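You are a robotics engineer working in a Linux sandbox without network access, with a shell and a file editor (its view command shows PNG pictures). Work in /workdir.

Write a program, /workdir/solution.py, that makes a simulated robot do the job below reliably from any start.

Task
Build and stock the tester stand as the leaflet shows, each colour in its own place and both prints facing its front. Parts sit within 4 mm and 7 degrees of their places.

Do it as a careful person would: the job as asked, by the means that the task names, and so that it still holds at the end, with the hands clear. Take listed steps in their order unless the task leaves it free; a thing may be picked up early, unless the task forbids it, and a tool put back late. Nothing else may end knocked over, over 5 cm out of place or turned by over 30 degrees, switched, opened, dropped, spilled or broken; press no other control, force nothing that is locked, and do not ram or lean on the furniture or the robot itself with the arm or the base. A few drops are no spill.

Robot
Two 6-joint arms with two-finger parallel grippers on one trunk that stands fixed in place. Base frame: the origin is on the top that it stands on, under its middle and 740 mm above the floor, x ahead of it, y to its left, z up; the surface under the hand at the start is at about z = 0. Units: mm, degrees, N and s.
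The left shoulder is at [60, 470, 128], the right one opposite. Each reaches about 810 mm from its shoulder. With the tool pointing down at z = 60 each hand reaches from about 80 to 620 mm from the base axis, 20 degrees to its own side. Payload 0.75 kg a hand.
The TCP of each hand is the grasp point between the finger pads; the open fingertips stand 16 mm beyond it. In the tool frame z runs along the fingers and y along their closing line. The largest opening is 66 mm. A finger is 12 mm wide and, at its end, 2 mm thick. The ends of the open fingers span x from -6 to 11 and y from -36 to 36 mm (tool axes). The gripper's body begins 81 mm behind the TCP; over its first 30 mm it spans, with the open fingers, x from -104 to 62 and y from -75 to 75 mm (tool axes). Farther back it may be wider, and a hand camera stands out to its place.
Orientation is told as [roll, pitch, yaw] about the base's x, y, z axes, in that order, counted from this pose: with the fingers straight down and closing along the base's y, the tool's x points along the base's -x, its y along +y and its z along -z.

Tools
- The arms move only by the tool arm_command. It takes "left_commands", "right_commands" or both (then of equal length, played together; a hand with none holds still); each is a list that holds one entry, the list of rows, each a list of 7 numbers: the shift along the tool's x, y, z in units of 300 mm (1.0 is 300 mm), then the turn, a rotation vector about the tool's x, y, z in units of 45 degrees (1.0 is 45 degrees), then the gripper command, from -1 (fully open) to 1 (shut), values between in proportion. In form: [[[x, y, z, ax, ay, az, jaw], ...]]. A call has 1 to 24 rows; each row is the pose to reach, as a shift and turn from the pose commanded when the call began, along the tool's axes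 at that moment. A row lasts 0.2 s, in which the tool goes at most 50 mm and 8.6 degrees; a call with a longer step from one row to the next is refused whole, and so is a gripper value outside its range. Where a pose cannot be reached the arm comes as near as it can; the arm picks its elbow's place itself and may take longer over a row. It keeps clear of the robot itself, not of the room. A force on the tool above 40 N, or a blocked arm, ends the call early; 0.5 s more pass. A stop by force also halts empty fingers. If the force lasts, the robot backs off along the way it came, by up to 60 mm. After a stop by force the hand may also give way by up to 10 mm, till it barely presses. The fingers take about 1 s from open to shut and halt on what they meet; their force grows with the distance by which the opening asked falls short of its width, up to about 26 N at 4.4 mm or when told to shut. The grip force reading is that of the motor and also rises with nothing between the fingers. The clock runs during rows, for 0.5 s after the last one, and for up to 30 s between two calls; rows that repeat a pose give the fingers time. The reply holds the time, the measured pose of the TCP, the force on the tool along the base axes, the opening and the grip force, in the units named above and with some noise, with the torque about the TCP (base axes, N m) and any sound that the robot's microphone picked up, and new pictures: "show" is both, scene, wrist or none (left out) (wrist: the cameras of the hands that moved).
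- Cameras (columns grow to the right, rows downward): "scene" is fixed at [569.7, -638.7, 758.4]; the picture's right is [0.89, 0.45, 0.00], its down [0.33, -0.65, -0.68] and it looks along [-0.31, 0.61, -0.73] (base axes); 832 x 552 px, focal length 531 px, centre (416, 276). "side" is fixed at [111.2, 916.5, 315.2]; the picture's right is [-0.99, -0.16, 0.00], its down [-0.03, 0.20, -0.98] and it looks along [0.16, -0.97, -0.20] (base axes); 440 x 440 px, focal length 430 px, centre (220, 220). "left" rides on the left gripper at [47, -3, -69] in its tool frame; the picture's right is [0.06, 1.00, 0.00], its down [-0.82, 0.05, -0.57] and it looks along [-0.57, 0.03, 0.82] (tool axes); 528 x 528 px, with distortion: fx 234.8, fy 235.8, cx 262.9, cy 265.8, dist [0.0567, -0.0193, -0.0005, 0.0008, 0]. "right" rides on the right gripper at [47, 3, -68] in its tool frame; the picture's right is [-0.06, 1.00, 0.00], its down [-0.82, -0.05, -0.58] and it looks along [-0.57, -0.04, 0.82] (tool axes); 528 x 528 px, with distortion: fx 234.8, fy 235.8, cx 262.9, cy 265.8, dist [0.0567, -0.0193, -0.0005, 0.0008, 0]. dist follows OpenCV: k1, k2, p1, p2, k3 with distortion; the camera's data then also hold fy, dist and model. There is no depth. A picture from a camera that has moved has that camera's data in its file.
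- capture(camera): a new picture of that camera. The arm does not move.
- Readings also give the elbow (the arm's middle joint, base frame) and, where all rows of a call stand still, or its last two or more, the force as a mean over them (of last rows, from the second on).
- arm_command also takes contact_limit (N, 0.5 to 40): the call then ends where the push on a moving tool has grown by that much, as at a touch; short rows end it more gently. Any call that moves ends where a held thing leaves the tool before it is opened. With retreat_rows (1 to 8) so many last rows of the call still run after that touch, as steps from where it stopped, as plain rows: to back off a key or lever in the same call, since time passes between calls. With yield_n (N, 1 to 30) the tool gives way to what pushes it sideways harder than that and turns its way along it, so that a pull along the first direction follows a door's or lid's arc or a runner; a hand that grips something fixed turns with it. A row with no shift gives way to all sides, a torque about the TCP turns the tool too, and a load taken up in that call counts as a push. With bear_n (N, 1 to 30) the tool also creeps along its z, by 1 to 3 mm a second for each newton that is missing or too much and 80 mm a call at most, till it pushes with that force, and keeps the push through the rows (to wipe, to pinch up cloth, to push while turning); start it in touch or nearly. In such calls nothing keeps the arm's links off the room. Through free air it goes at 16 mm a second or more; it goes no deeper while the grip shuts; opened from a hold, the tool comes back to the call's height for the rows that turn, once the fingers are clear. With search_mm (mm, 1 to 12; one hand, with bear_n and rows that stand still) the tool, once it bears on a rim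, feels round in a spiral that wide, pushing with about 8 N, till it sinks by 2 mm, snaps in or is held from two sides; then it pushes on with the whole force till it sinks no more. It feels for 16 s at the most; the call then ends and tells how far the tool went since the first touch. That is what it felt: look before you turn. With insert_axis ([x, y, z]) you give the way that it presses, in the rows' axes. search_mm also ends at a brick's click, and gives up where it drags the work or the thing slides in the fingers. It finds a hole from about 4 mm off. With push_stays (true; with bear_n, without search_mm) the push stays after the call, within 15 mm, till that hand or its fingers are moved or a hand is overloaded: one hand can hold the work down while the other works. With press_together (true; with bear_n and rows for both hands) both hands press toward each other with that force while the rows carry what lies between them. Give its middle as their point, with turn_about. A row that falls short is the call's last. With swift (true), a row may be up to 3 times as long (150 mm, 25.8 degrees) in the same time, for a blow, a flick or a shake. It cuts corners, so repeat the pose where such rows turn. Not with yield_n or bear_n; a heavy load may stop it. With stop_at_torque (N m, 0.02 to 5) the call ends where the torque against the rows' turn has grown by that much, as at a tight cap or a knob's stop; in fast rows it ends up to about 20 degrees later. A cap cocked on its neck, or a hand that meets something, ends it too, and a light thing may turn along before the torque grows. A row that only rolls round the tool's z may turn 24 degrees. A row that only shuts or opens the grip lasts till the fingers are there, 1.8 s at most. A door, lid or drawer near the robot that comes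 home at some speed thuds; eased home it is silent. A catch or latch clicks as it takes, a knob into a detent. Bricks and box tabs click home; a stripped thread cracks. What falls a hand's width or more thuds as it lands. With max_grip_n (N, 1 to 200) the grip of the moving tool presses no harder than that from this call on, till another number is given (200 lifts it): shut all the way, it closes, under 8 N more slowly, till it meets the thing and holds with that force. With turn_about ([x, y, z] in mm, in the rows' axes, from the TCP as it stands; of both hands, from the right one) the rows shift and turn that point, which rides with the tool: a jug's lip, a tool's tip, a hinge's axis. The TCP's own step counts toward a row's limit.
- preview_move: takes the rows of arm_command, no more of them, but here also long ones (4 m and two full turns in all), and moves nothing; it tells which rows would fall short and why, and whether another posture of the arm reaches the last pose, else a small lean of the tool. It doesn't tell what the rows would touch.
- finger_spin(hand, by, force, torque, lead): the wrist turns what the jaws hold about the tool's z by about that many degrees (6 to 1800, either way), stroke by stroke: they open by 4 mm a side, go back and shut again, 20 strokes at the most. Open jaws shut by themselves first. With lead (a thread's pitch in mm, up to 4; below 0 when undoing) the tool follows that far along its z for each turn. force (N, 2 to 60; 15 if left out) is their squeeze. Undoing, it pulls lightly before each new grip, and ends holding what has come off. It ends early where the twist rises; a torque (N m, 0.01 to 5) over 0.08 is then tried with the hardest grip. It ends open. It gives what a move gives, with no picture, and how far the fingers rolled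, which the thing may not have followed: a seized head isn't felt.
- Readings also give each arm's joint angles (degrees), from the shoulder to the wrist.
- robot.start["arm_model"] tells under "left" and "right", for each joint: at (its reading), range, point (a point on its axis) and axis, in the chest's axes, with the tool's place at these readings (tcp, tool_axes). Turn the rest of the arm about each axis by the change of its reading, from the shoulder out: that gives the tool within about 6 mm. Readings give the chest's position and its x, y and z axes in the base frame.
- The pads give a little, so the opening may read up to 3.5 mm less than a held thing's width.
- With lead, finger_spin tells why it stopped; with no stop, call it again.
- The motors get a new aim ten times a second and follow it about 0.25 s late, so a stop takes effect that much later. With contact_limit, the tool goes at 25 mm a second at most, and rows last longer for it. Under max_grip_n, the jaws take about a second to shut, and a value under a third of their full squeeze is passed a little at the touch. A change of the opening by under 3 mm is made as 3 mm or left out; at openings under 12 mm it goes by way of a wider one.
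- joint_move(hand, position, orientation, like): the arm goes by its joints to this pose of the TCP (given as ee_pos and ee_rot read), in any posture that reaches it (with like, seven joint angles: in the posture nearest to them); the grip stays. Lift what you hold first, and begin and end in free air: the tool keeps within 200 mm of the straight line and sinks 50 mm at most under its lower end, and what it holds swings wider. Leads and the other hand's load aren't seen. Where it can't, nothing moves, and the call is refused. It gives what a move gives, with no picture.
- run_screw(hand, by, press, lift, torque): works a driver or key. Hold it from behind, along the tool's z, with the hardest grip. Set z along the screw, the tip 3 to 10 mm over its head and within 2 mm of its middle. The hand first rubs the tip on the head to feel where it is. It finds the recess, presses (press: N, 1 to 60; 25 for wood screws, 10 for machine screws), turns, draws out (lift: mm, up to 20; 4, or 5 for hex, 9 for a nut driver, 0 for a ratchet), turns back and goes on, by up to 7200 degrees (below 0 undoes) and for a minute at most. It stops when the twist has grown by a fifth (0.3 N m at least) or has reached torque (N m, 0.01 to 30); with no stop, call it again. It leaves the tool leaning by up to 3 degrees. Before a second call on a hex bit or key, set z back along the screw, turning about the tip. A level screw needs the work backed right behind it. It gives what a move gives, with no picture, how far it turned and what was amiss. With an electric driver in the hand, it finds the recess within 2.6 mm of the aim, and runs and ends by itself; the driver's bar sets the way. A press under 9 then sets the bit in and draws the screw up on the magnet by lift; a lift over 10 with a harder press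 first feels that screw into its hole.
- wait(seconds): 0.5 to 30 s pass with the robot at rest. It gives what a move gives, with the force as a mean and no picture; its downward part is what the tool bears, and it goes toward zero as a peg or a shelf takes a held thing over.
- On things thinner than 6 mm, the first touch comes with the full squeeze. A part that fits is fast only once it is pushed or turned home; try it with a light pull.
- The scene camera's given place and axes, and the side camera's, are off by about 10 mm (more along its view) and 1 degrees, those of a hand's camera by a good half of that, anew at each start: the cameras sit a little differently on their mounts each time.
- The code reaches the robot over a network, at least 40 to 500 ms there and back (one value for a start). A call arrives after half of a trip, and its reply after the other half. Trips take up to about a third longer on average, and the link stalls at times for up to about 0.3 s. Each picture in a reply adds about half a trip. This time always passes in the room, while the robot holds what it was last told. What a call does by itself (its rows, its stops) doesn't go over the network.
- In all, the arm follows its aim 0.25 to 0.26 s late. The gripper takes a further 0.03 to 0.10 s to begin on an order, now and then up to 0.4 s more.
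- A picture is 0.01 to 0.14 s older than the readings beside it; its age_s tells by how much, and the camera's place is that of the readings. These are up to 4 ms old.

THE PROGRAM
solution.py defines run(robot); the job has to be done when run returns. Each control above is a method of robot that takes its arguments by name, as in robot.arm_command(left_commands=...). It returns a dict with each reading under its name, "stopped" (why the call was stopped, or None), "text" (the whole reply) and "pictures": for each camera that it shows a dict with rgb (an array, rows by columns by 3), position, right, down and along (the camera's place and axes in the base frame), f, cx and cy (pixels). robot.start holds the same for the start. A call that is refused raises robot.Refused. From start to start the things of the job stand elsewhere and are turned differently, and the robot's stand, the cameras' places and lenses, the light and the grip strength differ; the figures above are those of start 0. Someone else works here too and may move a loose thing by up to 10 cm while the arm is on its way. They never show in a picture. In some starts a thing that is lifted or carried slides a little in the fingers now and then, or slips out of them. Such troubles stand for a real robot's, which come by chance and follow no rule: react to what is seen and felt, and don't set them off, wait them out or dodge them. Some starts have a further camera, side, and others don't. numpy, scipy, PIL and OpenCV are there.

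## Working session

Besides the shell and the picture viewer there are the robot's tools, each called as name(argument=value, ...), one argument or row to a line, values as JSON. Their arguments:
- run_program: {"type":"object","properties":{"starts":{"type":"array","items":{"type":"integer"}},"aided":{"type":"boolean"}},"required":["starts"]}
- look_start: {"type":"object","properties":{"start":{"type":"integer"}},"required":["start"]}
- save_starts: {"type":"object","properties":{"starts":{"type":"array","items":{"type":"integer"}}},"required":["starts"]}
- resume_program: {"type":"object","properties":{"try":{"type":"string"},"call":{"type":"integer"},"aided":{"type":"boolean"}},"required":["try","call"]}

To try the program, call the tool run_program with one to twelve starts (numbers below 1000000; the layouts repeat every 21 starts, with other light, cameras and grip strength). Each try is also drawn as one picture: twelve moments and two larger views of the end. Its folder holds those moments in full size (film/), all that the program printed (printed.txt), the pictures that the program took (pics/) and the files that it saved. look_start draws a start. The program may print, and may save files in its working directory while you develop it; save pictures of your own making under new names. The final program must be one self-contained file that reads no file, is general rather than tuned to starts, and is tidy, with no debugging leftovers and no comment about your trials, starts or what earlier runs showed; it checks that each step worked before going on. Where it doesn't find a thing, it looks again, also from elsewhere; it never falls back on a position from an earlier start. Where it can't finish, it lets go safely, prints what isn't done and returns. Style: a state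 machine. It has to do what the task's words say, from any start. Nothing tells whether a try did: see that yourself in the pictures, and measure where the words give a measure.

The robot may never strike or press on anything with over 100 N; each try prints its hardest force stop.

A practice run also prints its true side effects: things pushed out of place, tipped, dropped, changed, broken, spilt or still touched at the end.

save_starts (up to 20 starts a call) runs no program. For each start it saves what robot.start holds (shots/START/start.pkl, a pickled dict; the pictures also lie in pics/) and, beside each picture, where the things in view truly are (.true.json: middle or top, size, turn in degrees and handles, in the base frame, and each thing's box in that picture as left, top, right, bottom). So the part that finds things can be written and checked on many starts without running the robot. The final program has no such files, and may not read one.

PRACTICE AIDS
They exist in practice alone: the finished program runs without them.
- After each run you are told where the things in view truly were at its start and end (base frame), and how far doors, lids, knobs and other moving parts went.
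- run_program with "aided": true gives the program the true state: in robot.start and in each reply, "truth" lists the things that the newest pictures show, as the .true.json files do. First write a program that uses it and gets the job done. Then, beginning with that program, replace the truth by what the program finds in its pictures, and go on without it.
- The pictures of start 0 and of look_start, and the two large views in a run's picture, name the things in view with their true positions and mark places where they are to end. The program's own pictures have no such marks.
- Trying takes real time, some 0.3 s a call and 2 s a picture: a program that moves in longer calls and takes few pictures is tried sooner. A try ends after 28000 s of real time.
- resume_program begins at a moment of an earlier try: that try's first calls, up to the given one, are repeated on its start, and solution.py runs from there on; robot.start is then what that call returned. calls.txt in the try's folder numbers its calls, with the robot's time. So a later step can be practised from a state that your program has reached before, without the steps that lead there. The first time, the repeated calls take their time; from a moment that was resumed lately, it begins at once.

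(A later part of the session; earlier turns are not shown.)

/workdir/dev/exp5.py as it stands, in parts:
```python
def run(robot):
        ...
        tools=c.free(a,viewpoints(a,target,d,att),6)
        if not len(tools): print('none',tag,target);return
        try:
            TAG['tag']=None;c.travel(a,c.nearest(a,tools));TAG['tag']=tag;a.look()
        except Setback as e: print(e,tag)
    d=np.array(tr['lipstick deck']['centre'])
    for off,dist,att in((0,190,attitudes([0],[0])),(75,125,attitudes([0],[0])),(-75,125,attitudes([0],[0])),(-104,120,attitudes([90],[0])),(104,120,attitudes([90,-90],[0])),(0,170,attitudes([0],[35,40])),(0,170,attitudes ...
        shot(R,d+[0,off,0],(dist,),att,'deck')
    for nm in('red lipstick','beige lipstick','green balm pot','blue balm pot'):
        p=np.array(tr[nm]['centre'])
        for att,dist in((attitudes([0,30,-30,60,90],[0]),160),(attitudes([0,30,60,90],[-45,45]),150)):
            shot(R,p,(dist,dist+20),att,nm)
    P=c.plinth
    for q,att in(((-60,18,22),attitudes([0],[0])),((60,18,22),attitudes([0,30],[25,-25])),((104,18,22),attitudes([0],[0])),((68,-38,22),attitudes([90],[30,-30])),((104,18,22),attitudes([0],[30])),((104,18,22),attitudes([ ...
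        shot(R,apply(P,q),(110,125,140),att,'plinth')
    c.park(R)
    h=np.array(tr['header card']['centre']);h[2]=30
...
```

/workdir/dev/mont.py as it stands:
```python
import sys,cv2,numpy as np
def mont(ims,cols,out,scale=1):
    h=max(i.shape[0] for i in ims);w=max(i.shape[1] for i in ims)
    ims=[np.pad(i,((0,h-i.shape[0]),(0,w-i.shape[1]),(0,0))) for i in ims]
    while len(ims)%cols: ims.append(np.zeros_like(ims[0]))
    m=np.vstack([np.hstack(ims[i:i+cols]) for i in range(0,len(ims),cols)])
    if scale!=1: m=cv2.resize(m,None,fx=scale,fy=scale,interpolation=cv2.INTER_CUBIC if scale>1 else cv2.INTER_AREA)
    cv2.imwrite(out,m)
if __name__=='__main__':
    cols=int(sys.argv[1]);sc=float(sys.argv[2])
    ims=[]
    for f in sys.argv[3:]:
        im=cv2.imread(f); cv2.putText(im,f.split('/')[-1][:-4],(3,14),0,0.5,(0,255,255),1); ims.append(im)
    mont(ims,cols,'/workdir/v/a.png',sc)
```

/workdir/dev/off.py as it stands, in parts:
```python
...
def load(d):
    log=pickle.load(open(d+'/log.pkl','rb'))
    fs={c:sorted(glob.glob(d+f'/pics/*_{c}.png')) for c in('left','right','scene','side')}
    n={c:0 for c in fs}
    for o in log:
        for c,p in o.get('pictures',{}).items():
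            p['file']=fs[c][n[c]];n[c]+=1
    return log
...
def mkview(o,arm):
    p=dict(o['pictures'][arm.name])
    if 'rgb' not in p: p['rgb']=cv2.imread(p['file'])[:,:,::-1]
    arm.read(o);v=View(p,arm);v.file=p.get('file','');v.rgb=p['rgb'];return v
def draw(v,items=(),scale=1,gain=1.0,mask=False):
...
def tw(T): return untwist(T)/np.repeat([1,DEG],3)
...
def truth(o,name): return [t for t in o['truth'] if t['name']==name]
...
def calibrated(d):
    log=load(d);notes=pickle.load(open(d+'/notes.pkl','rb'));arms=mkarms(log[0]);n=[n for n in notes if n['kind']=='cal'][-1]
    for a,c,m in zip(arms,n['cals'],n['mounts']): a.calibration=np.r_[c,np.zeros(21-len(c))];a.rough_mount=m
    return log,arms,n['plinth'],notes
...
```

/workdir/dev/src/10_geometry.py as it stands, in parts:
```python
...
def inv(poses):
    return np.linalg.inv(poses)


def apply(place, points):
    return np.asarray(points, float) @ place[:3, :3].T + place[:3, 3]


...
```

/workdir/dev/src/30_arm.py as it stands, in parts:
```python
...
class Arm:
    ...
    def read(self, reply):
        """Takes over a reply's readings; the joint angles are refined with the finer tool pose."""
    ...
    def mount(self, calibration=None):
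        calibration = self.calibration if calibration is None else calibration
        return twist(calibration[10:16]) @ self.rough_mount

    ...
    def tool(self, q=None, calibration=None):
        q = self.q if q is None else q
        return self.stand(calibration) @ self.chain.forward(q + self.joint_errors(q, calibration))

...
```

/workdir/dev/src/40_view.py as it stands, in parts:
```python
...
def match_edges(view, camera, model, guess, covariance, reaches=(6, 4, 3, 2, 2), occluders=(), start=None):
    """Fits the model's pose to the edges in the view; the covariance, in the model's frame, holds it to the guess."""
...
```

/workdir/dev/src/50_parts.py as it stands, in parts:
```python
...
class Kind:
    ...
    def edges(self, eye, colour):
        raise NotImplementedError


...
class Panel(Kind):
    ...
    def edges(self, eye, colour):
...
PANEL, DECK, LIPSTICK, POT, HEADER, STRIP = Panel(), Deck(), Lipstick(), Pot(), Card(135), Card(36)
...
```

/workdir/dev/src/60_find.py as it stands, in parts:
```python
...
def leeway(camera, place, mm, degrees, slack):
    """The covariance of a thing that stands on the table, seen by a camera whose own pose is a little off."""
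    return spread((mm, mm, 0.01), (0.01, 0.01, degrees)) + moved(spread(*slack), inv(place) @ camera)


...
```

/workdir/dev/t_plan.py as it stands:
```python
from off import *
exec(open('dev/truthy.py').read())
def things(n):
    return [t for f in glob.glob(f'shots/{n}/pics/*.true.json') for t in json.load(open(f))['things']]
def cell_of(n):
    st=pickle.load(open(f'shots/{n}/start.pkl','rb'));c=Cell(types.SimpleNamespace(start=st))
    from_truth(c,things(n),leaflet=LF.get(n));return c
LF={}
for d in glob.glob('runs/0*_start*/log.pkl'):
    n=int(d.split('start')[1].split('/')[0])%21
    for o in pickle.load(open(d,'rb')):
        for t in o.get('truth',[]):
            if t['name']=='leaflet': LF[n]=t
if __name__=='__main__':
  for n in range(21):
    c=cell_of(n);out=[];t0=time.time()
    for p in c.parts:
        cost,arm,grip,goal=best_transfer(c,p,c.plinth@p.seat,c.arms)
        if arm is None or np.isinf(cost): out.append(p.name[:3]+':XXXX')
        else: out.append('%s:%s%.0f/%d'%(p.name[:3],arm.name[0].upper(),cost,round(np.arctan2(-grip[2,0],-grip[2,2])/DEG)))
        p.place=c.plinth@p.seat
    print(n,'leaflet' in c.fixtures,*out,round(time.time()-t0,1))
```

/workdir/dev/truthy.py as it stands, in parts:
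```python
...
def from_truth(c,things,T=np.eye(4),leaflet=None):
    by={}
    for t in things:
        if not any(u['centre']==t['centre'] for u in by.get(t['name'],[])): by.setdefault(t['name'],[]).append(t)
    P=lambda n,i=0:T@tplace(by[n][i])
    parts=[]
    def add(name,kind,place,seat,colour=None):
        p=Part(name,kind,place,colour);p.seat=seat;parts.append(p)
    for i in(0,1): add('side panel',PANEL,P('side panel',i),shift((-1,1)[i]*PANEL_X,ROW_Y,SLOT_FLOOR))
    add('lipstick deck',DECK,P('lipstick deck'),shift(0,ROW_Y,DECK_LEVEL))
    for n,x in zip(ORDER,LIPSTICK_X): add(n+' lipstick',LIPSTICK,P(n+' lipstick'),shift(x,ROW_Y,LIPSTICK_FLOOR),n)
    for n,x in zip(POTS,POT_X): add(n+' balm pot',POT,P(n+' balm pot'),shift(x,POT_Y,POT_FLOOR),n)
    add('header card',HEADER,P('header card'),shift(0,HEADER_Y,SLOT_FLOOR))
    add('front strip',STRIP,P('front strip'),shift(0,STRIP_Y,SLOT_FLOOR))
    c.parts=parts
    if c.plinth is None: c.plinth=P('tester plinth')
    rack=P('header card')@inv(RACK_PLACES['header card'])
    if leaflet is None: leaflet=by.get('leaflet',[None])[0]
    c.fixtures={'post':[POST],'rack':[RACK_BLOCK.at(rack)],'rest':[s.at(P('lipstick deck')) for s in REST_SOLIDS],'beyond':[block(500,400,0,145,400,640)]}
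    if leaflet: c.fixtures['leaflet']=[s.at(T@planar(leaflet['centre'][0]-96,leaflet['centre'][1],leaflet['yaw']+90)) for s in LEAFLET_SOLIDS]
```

View /workdir/runs/012_start4/film.png

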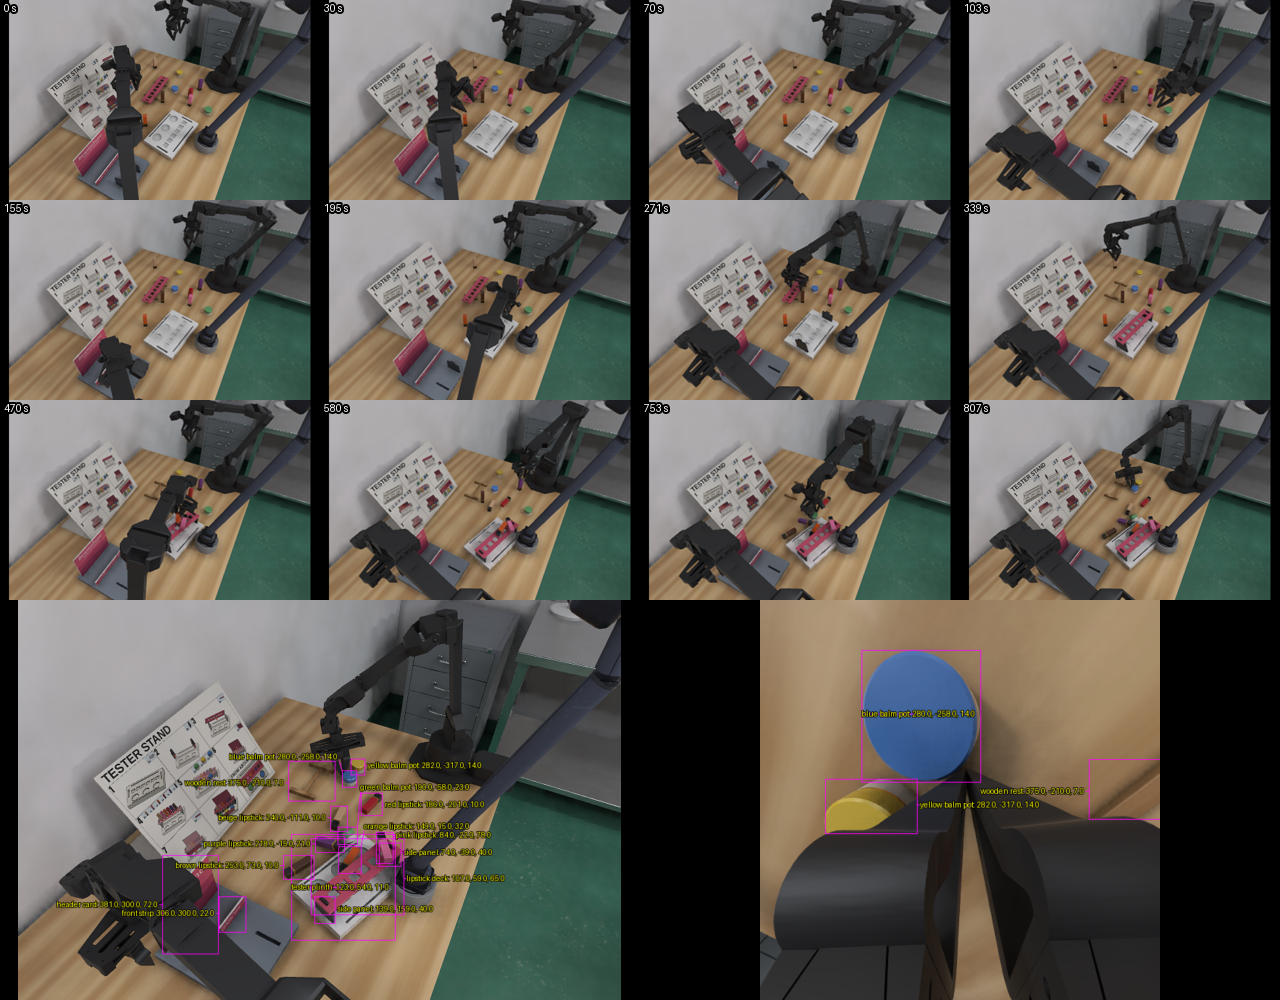

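```bash
cd /workdir
cat > dev/t_x.py <<'EOF'
from off import *
log,arms,pl,notes=calibrated('runs/012_start4')
ims=[]
KD={'side panel':PANEL}
for n in notes:
    if n['kind'] in('pre','lift','over') and n['name']=='side panel':
        o=log[n['at']];a=[a for a in arms if a.name in o['pictures']][0];v=mkview(o,a);m=lambda e:PANEL.edges(e,None)
        if n['kind']=='pre': im=draw(v,[(m,n['fit'])],2,1.5)
        else: im=draw(v,[(m,inv(n['grip']),a.mount())],2,1.5)
        ims.append(im[60:660,230:830])
mont(ims,3,'v/a.png')
EOF
python3 dev/t_x.py
```

```text
(no output)
```

View /workdir/v/a.png

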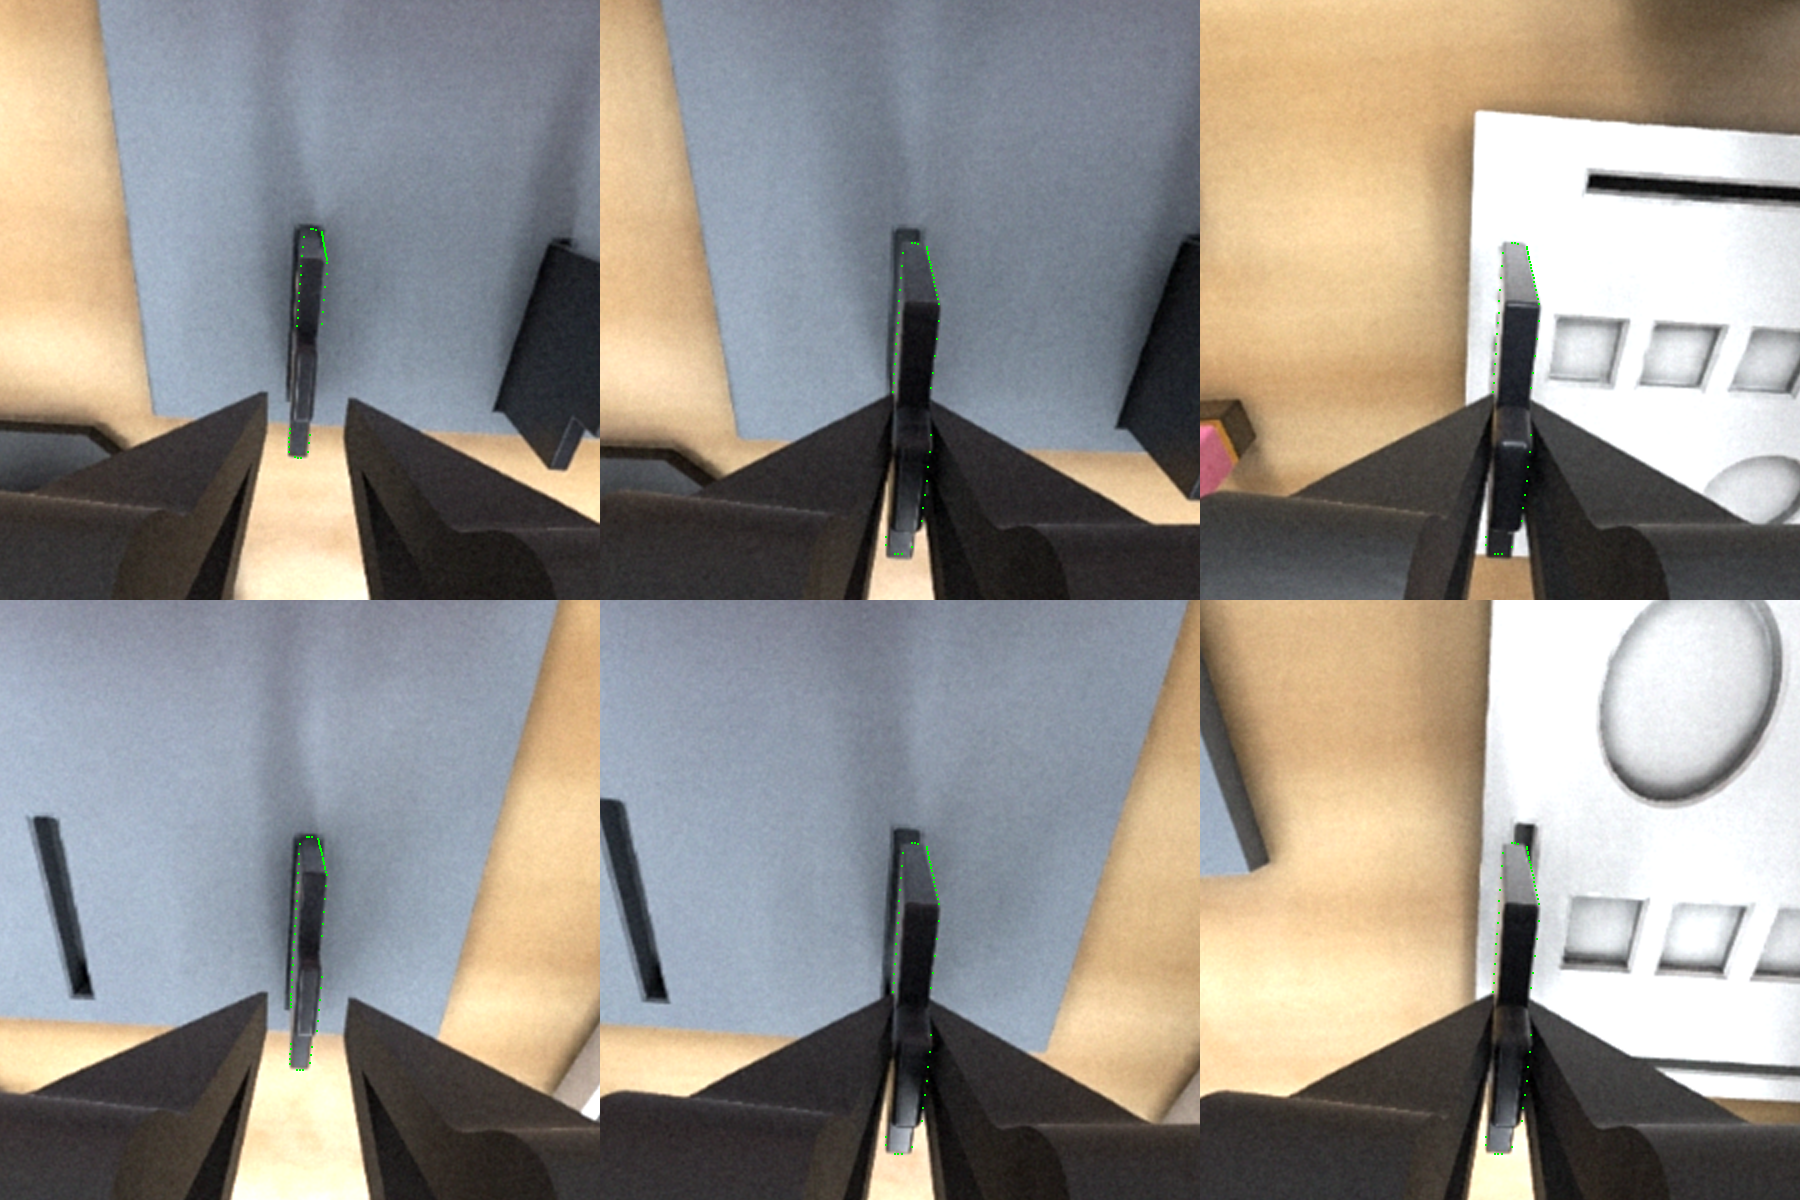

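```bash
cd /workdir && cat > dev/t_x.py <<'EOF'
from off import *
log,arms,pl,notes=calibrated('runs/012_start4')
ims=[]
for n in notes:
    if n['kind'] in('pre','lift','over') and n['name'] in('red lipstick','beige lipstick'):
        o=log[n['at']];a=[a for a in arms if a.name in o['pictures']][0];v=mkview(o,a);m=lambda e:LIPSTICK.edges(e,None)
        if n['kind']=='pre': im=draw(v,[(m,n['fit'])],2,1.3)
        else: im=draw(v,[(m,inv(n['grip']),a.mount())],2,1.3)
        ims.append(im[100:640,260:800])
        print(n['kind'],n['at'],[(t['centre'],t['yaw'],t['tilt']) for t in truth(o,n['name'])])
        if n['kind']=='pre' and 'red' in n['name']:
            for o in log[n['at']:n['at']+9]:
                a.read(o);print(tw(inv(n['fit']@n['grip'])@a.tool()),a.gap,a.force,len(o['args']['right_commands'][0]))
mont(ims,3,'v/a.png')
EOF
python3 dev/t_x.py
```

```text
pre 129 [([488.0, -399.0, 37.0], 58.0, 0)]
lift 144 [([485.0, -399.0, 60.0], 58.0, 1)]
over 146 [([126.0, -56.0, 107.0], 172.0, 2)]
pre 230 [([178.0, -241.0, 37.0], -101.0, 0)]
[ -3.97 -32.53 -21.37   5.87   7.28   5.85] 28.8 [ 0.  -0.4  2.5] 3
[ 5.37 -5.57 -9.53  1.71  2.   -0.07] 28.8 [-1.2 -1.2  1.1] 6
[  2.11  -2.7  -13.17   0.5    0.09  -0.22] 28.8 [ 1.2  0.  -3. ] 2
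[ -1.12  -1.1  -15.69   0.43   0.15  -0.3 ] 28.8 [-0.9  0.  -2.7] 2
[ -0.22   1.2  -16.18  -0.13   0.05   0.45] 28.8 [ 0.6 -1.6 -0.7] 2
[ -0.1    0.46 -16.36   0.11  -0.04  -0.23] 28.8 [-1.2 -1.1 -1.3] 2
[ 0.06 -1.16  1.53  0.2   0.14  0.1 ] 28.8 [0.9 0.2 2.2] 4
[ 0.28 -2.21  2.54  0.68  0.19  0.07] 28.8 [-0.9 -2.1 -0.8] 2
[-1.03  0.55 -1.29 -0.08 -0.13 -0.18] 28.8 [ 0.2  0.4 -4.3] 2
lift 249 [([186.0, -201.0, 10.0], -101.0, 90)]
over 251 [([186.0, -201.0, 10.0], -101.0, 90)]
```

View /workdir/v/a.png

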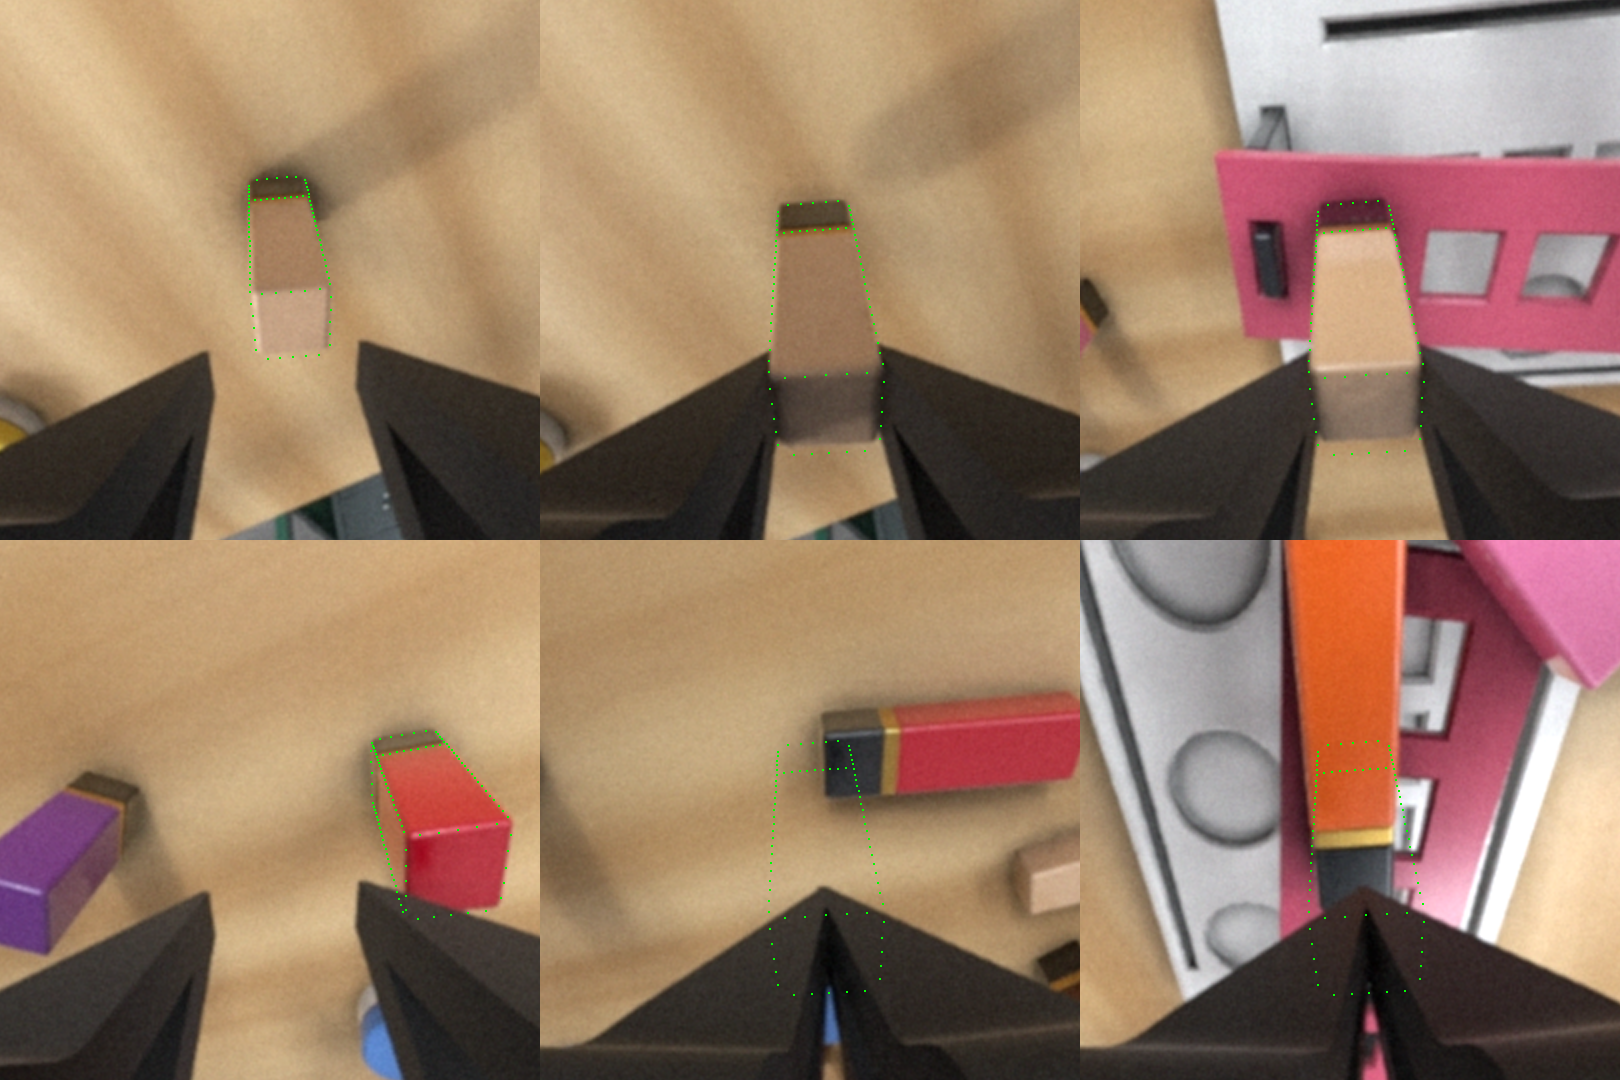

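```bash
cd /workdir && cat > dev/t_x.py <<'EOF'
from off import *
log,arms,pl,notes=calibrated('runs/012_start4')
ims=[]
for i,o in enumerate(log[:127]):
    if o['tag'] and o['tag'].split()[0] in('over','hover','in','seated','done') and o['pictures']:
        a=[a for a in arms if a.name in o['pictures']][0];v=mkview(o,a)
        m=match_edges(v,v.camera,plinth_edges,pl,leeway(v.camera,pl,4,1,(3,.6)),(14,10,8,5,3,2,2))
        p=apply(a.tool(),(0,0,50));d=apply(m.place@inv(pl),p)-p
        t=truth(o,'tester plinth')
        print(i,o['tag'],d,tw(m.place@inv(pl))[3:],round(m.support,2),m.count,a.force,t and (t[0]['centre'],t[0]['yaw']),[(t['centre'],t['yaw'],t['tilt']) for t in truth(o,o['tag'].split(' ',1)[1]) if t['centre'][1]<200])
        if i<66: ims.append(draw(v,[],2,1.2)[160:640,330:730])
mont(ims,5,'v/a.png')
EOF
python3 dev/t_x.py
```

```text
52 over side panel [ 0.23 -0.13 -0.2 ] [0.12 0.22 0.03] 0.87 206 [ 1.2 -6.7  1.2] ([161.0, 20.0, 11.0], 82.0) [([122.0, -79.0, 73.0], 82.0, 1)]
58 hover side panel [ 0.07 -0.19 -0.28] [ 0.13 -0.03 -0.01] 0.87 183 [-0.3  3.  -1.7] ([161.0, 20.0, 11.0], 82.0) [([128.0, -81.0, 62.0], 80.0, 1)]
60 in side panel [ 0.15 -0.01 -0.1 ] [0.15 0.14 0.03] 0.76 180 [-1.2  6.8  0.2] ([161.0, 20.0, 11.0], 82.0) [([128.0, -80.0, 55.0], 80.0, 0)]
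62 seated side panel [ 0.6  -2.68 -0.18] [0.16 0.   0.2 ] 0.77 171 [-0.2 -3.2  9.7] ([161.0, 18.0, 11.0], 82.0) [([129.0, -83.0, 54.0], 81.0, 1)]
65 done side panel [ 0.92 -2.78 -0.64] [0.12 0.01 0.3 ] 0.83 243 [-0.2  7.7 -2.1] ([161.0, 18.0, 11.0], 82.0) [([129.0, -83.0, 40.0], 82.0, 0)]
77 over side panel [-0.51 -3.24  0.84] [ 0.21 -0.22  0.3 ] 0.83 227 [ 0.2 -0.8  1.3] ([161.0, 18.0, 11.0], 82.0) [([129.0, -83.0, 40.0], 82.0, 0), ([155.0, 127.0, 67.0], -98.0, 1)]
83 hover side panel [-0.35 -3.08  0.63] [ 0.33 -0.03  0.19] 0.81 182 [-0.5  2.1  1.4] ([161.0, 18.0, 11.0], 82.0) [([129.0, -83.0, 40.0], 82.0, 0), ([155.0, 122.0, 58.0], -98.0, 4)]
85 in side panel [-0.06 -3.09  0.7 ] [0.15 0.18 0.29] 0.76 152 [0.2 4.2 8.9] ([161.0, 18.0, 11.0], 82.0) [([129.0, -83.0, 40.0], 82.0, 0), ([156.0, 123.0, 53.0], -98.0, 5)]
87 seated side panel [-1.01 -3.12  0.46] [-0.08  0.1   0.38] 0.79 141 [ 4.6  3.  17.7] ([160.0, 18.0, 11.0], 82.0) [([129.0, -83.0, 40.0], 82.0, 0), ([162.0, 123.0, 46.0], -97.0, 17)]
90 done side panel [-1.43 -3.33  0.52] [ 0.14 -0.07  0.6 ] 0.77 190 [ 0.4  0.1 -4.1] ([160.0, 18.0, 11.0], 82.0) [([129.0, -83.0, 40.0], 82.0, 0), ([162.0, 123.0, 47.0], -98.0, 17)]
106 over lipstick deck [-1.37 -2.87  0.47] [-0.09  0.1   0.44] 0.5 333 [ 1.7 -1.   1.7] ([160.0, 18.0, 11.0], 82.0) [([142.0, 21.0, 91.0], 82.0, 1)]
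119 hover lipstick deck [-0.07 -2.59 -0.25] [0.19 0.43 0.53] 0.53 319 [-0.6 -2.4  0.3] ([160.0, 18.0, 11.0], 82.0) [([144.0, 22.0, 81.0], 82.0, 6)]
121 in lipstick deck [ 0.12 -2.35 -0.4 ] [0.03 0.5  0.51] 0.48 285 [-1.3 -3.6  4.5] ([160.0, 18.0, 11.0], 82.0) [([143.0, 23.0, 74.0], 82.0, 5)]
123 seated lipstick deck [ 0.13 -2.14 -0.36] [0.02 0.51 0.51] 0.45 272 [-0.3 -4.3 17.3] ([160.0, 18.0, 11.0], 82.0) [([144.0, 26.0, 74.0], 82.0, 5)]
126 done lipstick deck [-0.07 -2.7  -0.42] [0.06 0.03 0.39] 0.76 365 [-0.1  1.  -3.4] ([160.0, 18.0, 11.0], 82.0) [([149.0, 18.0, 72.0], 79.0, 4)]
```

View /workdir/v/a.png

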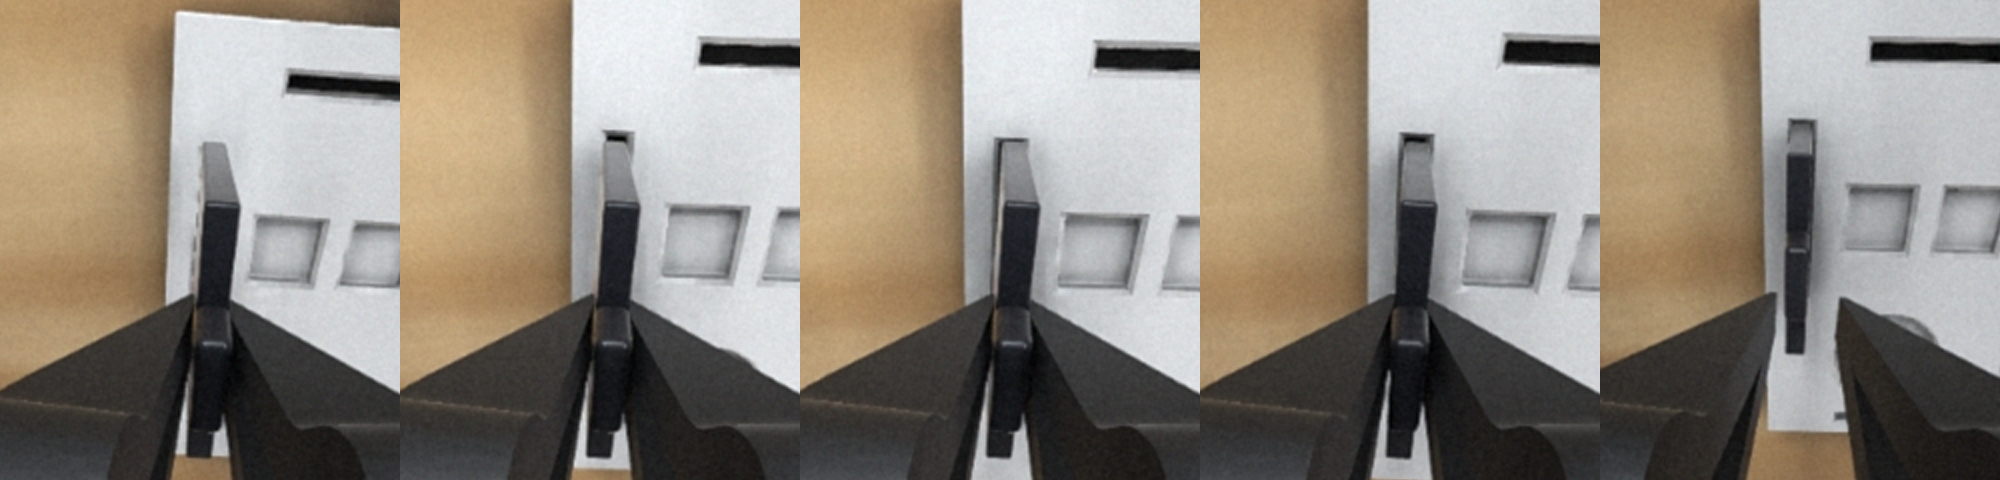

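```bash
cd /workdir && cat > dev/t_x.py <<'EOF'
from off import *
log,arms,pl,notes=calibrated('runs/012_start4')
a=arms[1]
for i,o in enumerate(log):
    if i>380:
        a.read(o);print(i,o['tag'],o['t'],a.tool()[:3,3],a.gap,a.force,o['stopped'],[(t['centre'],t['yaw']) for t in o.get('truth',[]) if t['name']=='yellow balm pot'],list(o['pictures']))
print(log[-1]['text'][:900])
EOF
python3 dev/t_x.py
```

```text
381 seated green balm pot 767.6 [188.28 -59.99  73.96] 45.4 [-0.1  1.  -3.2] None [([317.0, -405.0, 14.0], -136.0)] []
382 done green balm pot 769.0 [188.52 -59.77  74.56] 45.4 [-0.7 -0.6 -1.9] None [([317.0, -405.0, 14.0], -136.0)] ['right']
383 pre yellow balm pot 773.7 [ 370.25 -408.78  183.69] 50.4 [3.8 2.5 1.6] None [([317.0, -405.0, 14.0], -136.0)] []
384 pre yellow balm pot 775.0 [ 370.26 -408.82  183.54] 50.4 [3.7 2.4 1. ] None [([317.0, -405.0, 14.0], -136.0)] ['right']
385 pre yellow balm pot 780.5 [ 356.24 -478.33   98.65] 50.4 [0.9 0.2 1.6] None [([317.0, -405.0, 14.0], -136.0)] []
386 pre yellow balm pot 782.9 [ 311.36 -427.1    42.16] 50.4 [0.3 0.1 2. ] None [([282.0, -317.0, 14.0], -136.0)] []
387 pre yellow balm pot 784.2 [ 295.94 -409.97   27.13] 50.4 [-4.5  0.4 -0.4] None [([282.0, -317.0, 14.0], -136.0)] []
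388 pre yellow balm pot 785.6 [ 313.29 -402.19   41.14] 50.4 [ 0.   0.  -3.1] None [([282.0, -317.0, 14.0], -136.0)] []
389 pre yellow balm pot 786.7 [ 320.88 -412.36   49.78] 50.4 [ 3.4  1.2 -1.6] None [([282.0, -317.0, 14.0], -136.0)] []
390 pre yellow balm pot 787.8 [ 321.75 -420.52   45.94] 50.4 [0.1 0.3 2.1] None [([282.0, -317.0, 14.0], -136.0)] []
391 pre yellow balm pot 789.0 [ 316.91 -413.9    41.35] 50.4 [-0.1  0.   1.9] None [([282.0, -317.0, 14.0], -136.0)] []
392 pre yellow balm pot 790.1 [ 317.34 -409.12   43.9 ] 50.4 [ 3.9  0.2 -1.2] None [([282.0, -317.0, 14.0], -136.0)] []
393 pre yellow balm pot 791.2 [ 318.78 -413.48   44.53] 50.4 [ 3.4  0.6 -1.5] None [([282.0, -317.0, 14.0], -136.0)] []
394 pre yellow balm pot 792.8 [ 320.94 -427.45   30.49] 50.4 [ 0.3 -0.3  2.8] None [([282.0, -317.0, 14.0], -136.0)] []
395 pre yellow balm pot 793.9 [ 317.38 -417.89   23.55] 50.4 [ 1.5 -0.2  2.4] None [([282.0, -317.0, 14.0], -136.0)] []
396 pre yellow balm pot 795.3 [ 314.13 -406.82   26.3 ] 50.4 [ 0.4  0.7 -3.3] None [([282.0, -317.0, 14.0], -136.0)] []
397 pre yellow balm pot 796.4 [ 318.99 -410.74   29.04] 50.4 [ 0.4  0.1 -1.8] None [([282.0, -317.0, 14.0], -136.0)] []
398 pre yellow balm pot 797.5 [ 320.82 -415.88   28.79] 50.4 [ 4.9  1.1 -0.3] None [([282.0, -317.0, 14.0], -136.0)] []
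399 pre yellow balm pot 798.7 [ 317.86 -413.35   27.21] 50.4 [ 4.3  1.  -0.4] None [([282.0, -317.0, 14.0], -136.0)] []
400 pre yellow balm pot 801.4 [ 317.17 -412.93   26.95] 0.0 [4.  1.  0.2] None [([282.0, -317.0, 14.0], -136.0)] []
401 lift yellow balm pot 803.2 [ 313.72 -392.59   46.93] 0.0 [-0.6 -0.2 -3.2] None [([282.0, -317.0, 14.0], -136.0)] []
402 lift yellow balm pot 804.5 [ 314.11 -392.34   47.43] 0.0 [ 0.  -0.5 -2.9] None [([282.0, -317.0, 14.0], -136.0)] ['right']
403 over yellow balm pot 807.0 [ 312.22 -279.22   16.01] 0.0 [0.2 0.5 0.2] stopped in row 8 (right hand): the force on the tool passed its limit at 40 N (the readings are from after the stop); the commanded pose is now the measured one [([282.0, -317.0, 14.0], -136.0)] []
t: 807.0
left_ee_pos: [275.6, 446.2, 237.1]
left_ee_rot: [7.3, -2.2, 0.3]
left_contact_force: [-0.3, 0.6, 0.0]
left_ft_torque: [0.0, 0.0, 0.03]
left_finger_gap: 22.8
left_finger_force: 0.0
left_joint angles: [13.3, -27.5, 0.0, 114.9, -7.6, 92.2, 13.4]
left_elbow: [-22.9, 489.7, 421.9]
right_ee_pos: [311.1, -271.0, 22.8]
right_ee_rot: [-7.5, 15.7, -56.4]
right_contact_force: [0.2, 0.5, 0.2]
right_ft_torque: [-0.06, 0.11, 0.03]
right_finger_gap: 0.0
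right_finger_force: 0.0
right_joint angles: [29.2, 11.8, 0.0, 119.1, 17.4, 59.4, 74.2]
right_elbow: [164.0, -411.8, 410.2]
right joints allow a turn about the tool's z of: [100.0, -250.0]
chest position: [-0.1, 0.0, 128.1]
chest axes: [[1.0, 0.0001, 0.0], [-0.0001, 1.0, 0.0], [0.0, 0.0, 1.0]]
stops so far: 1, the hardest at 40 N
stopped in row 8 (right hand): the force on the tool passed its limit at 40 N (the readings are from after the stop);
```

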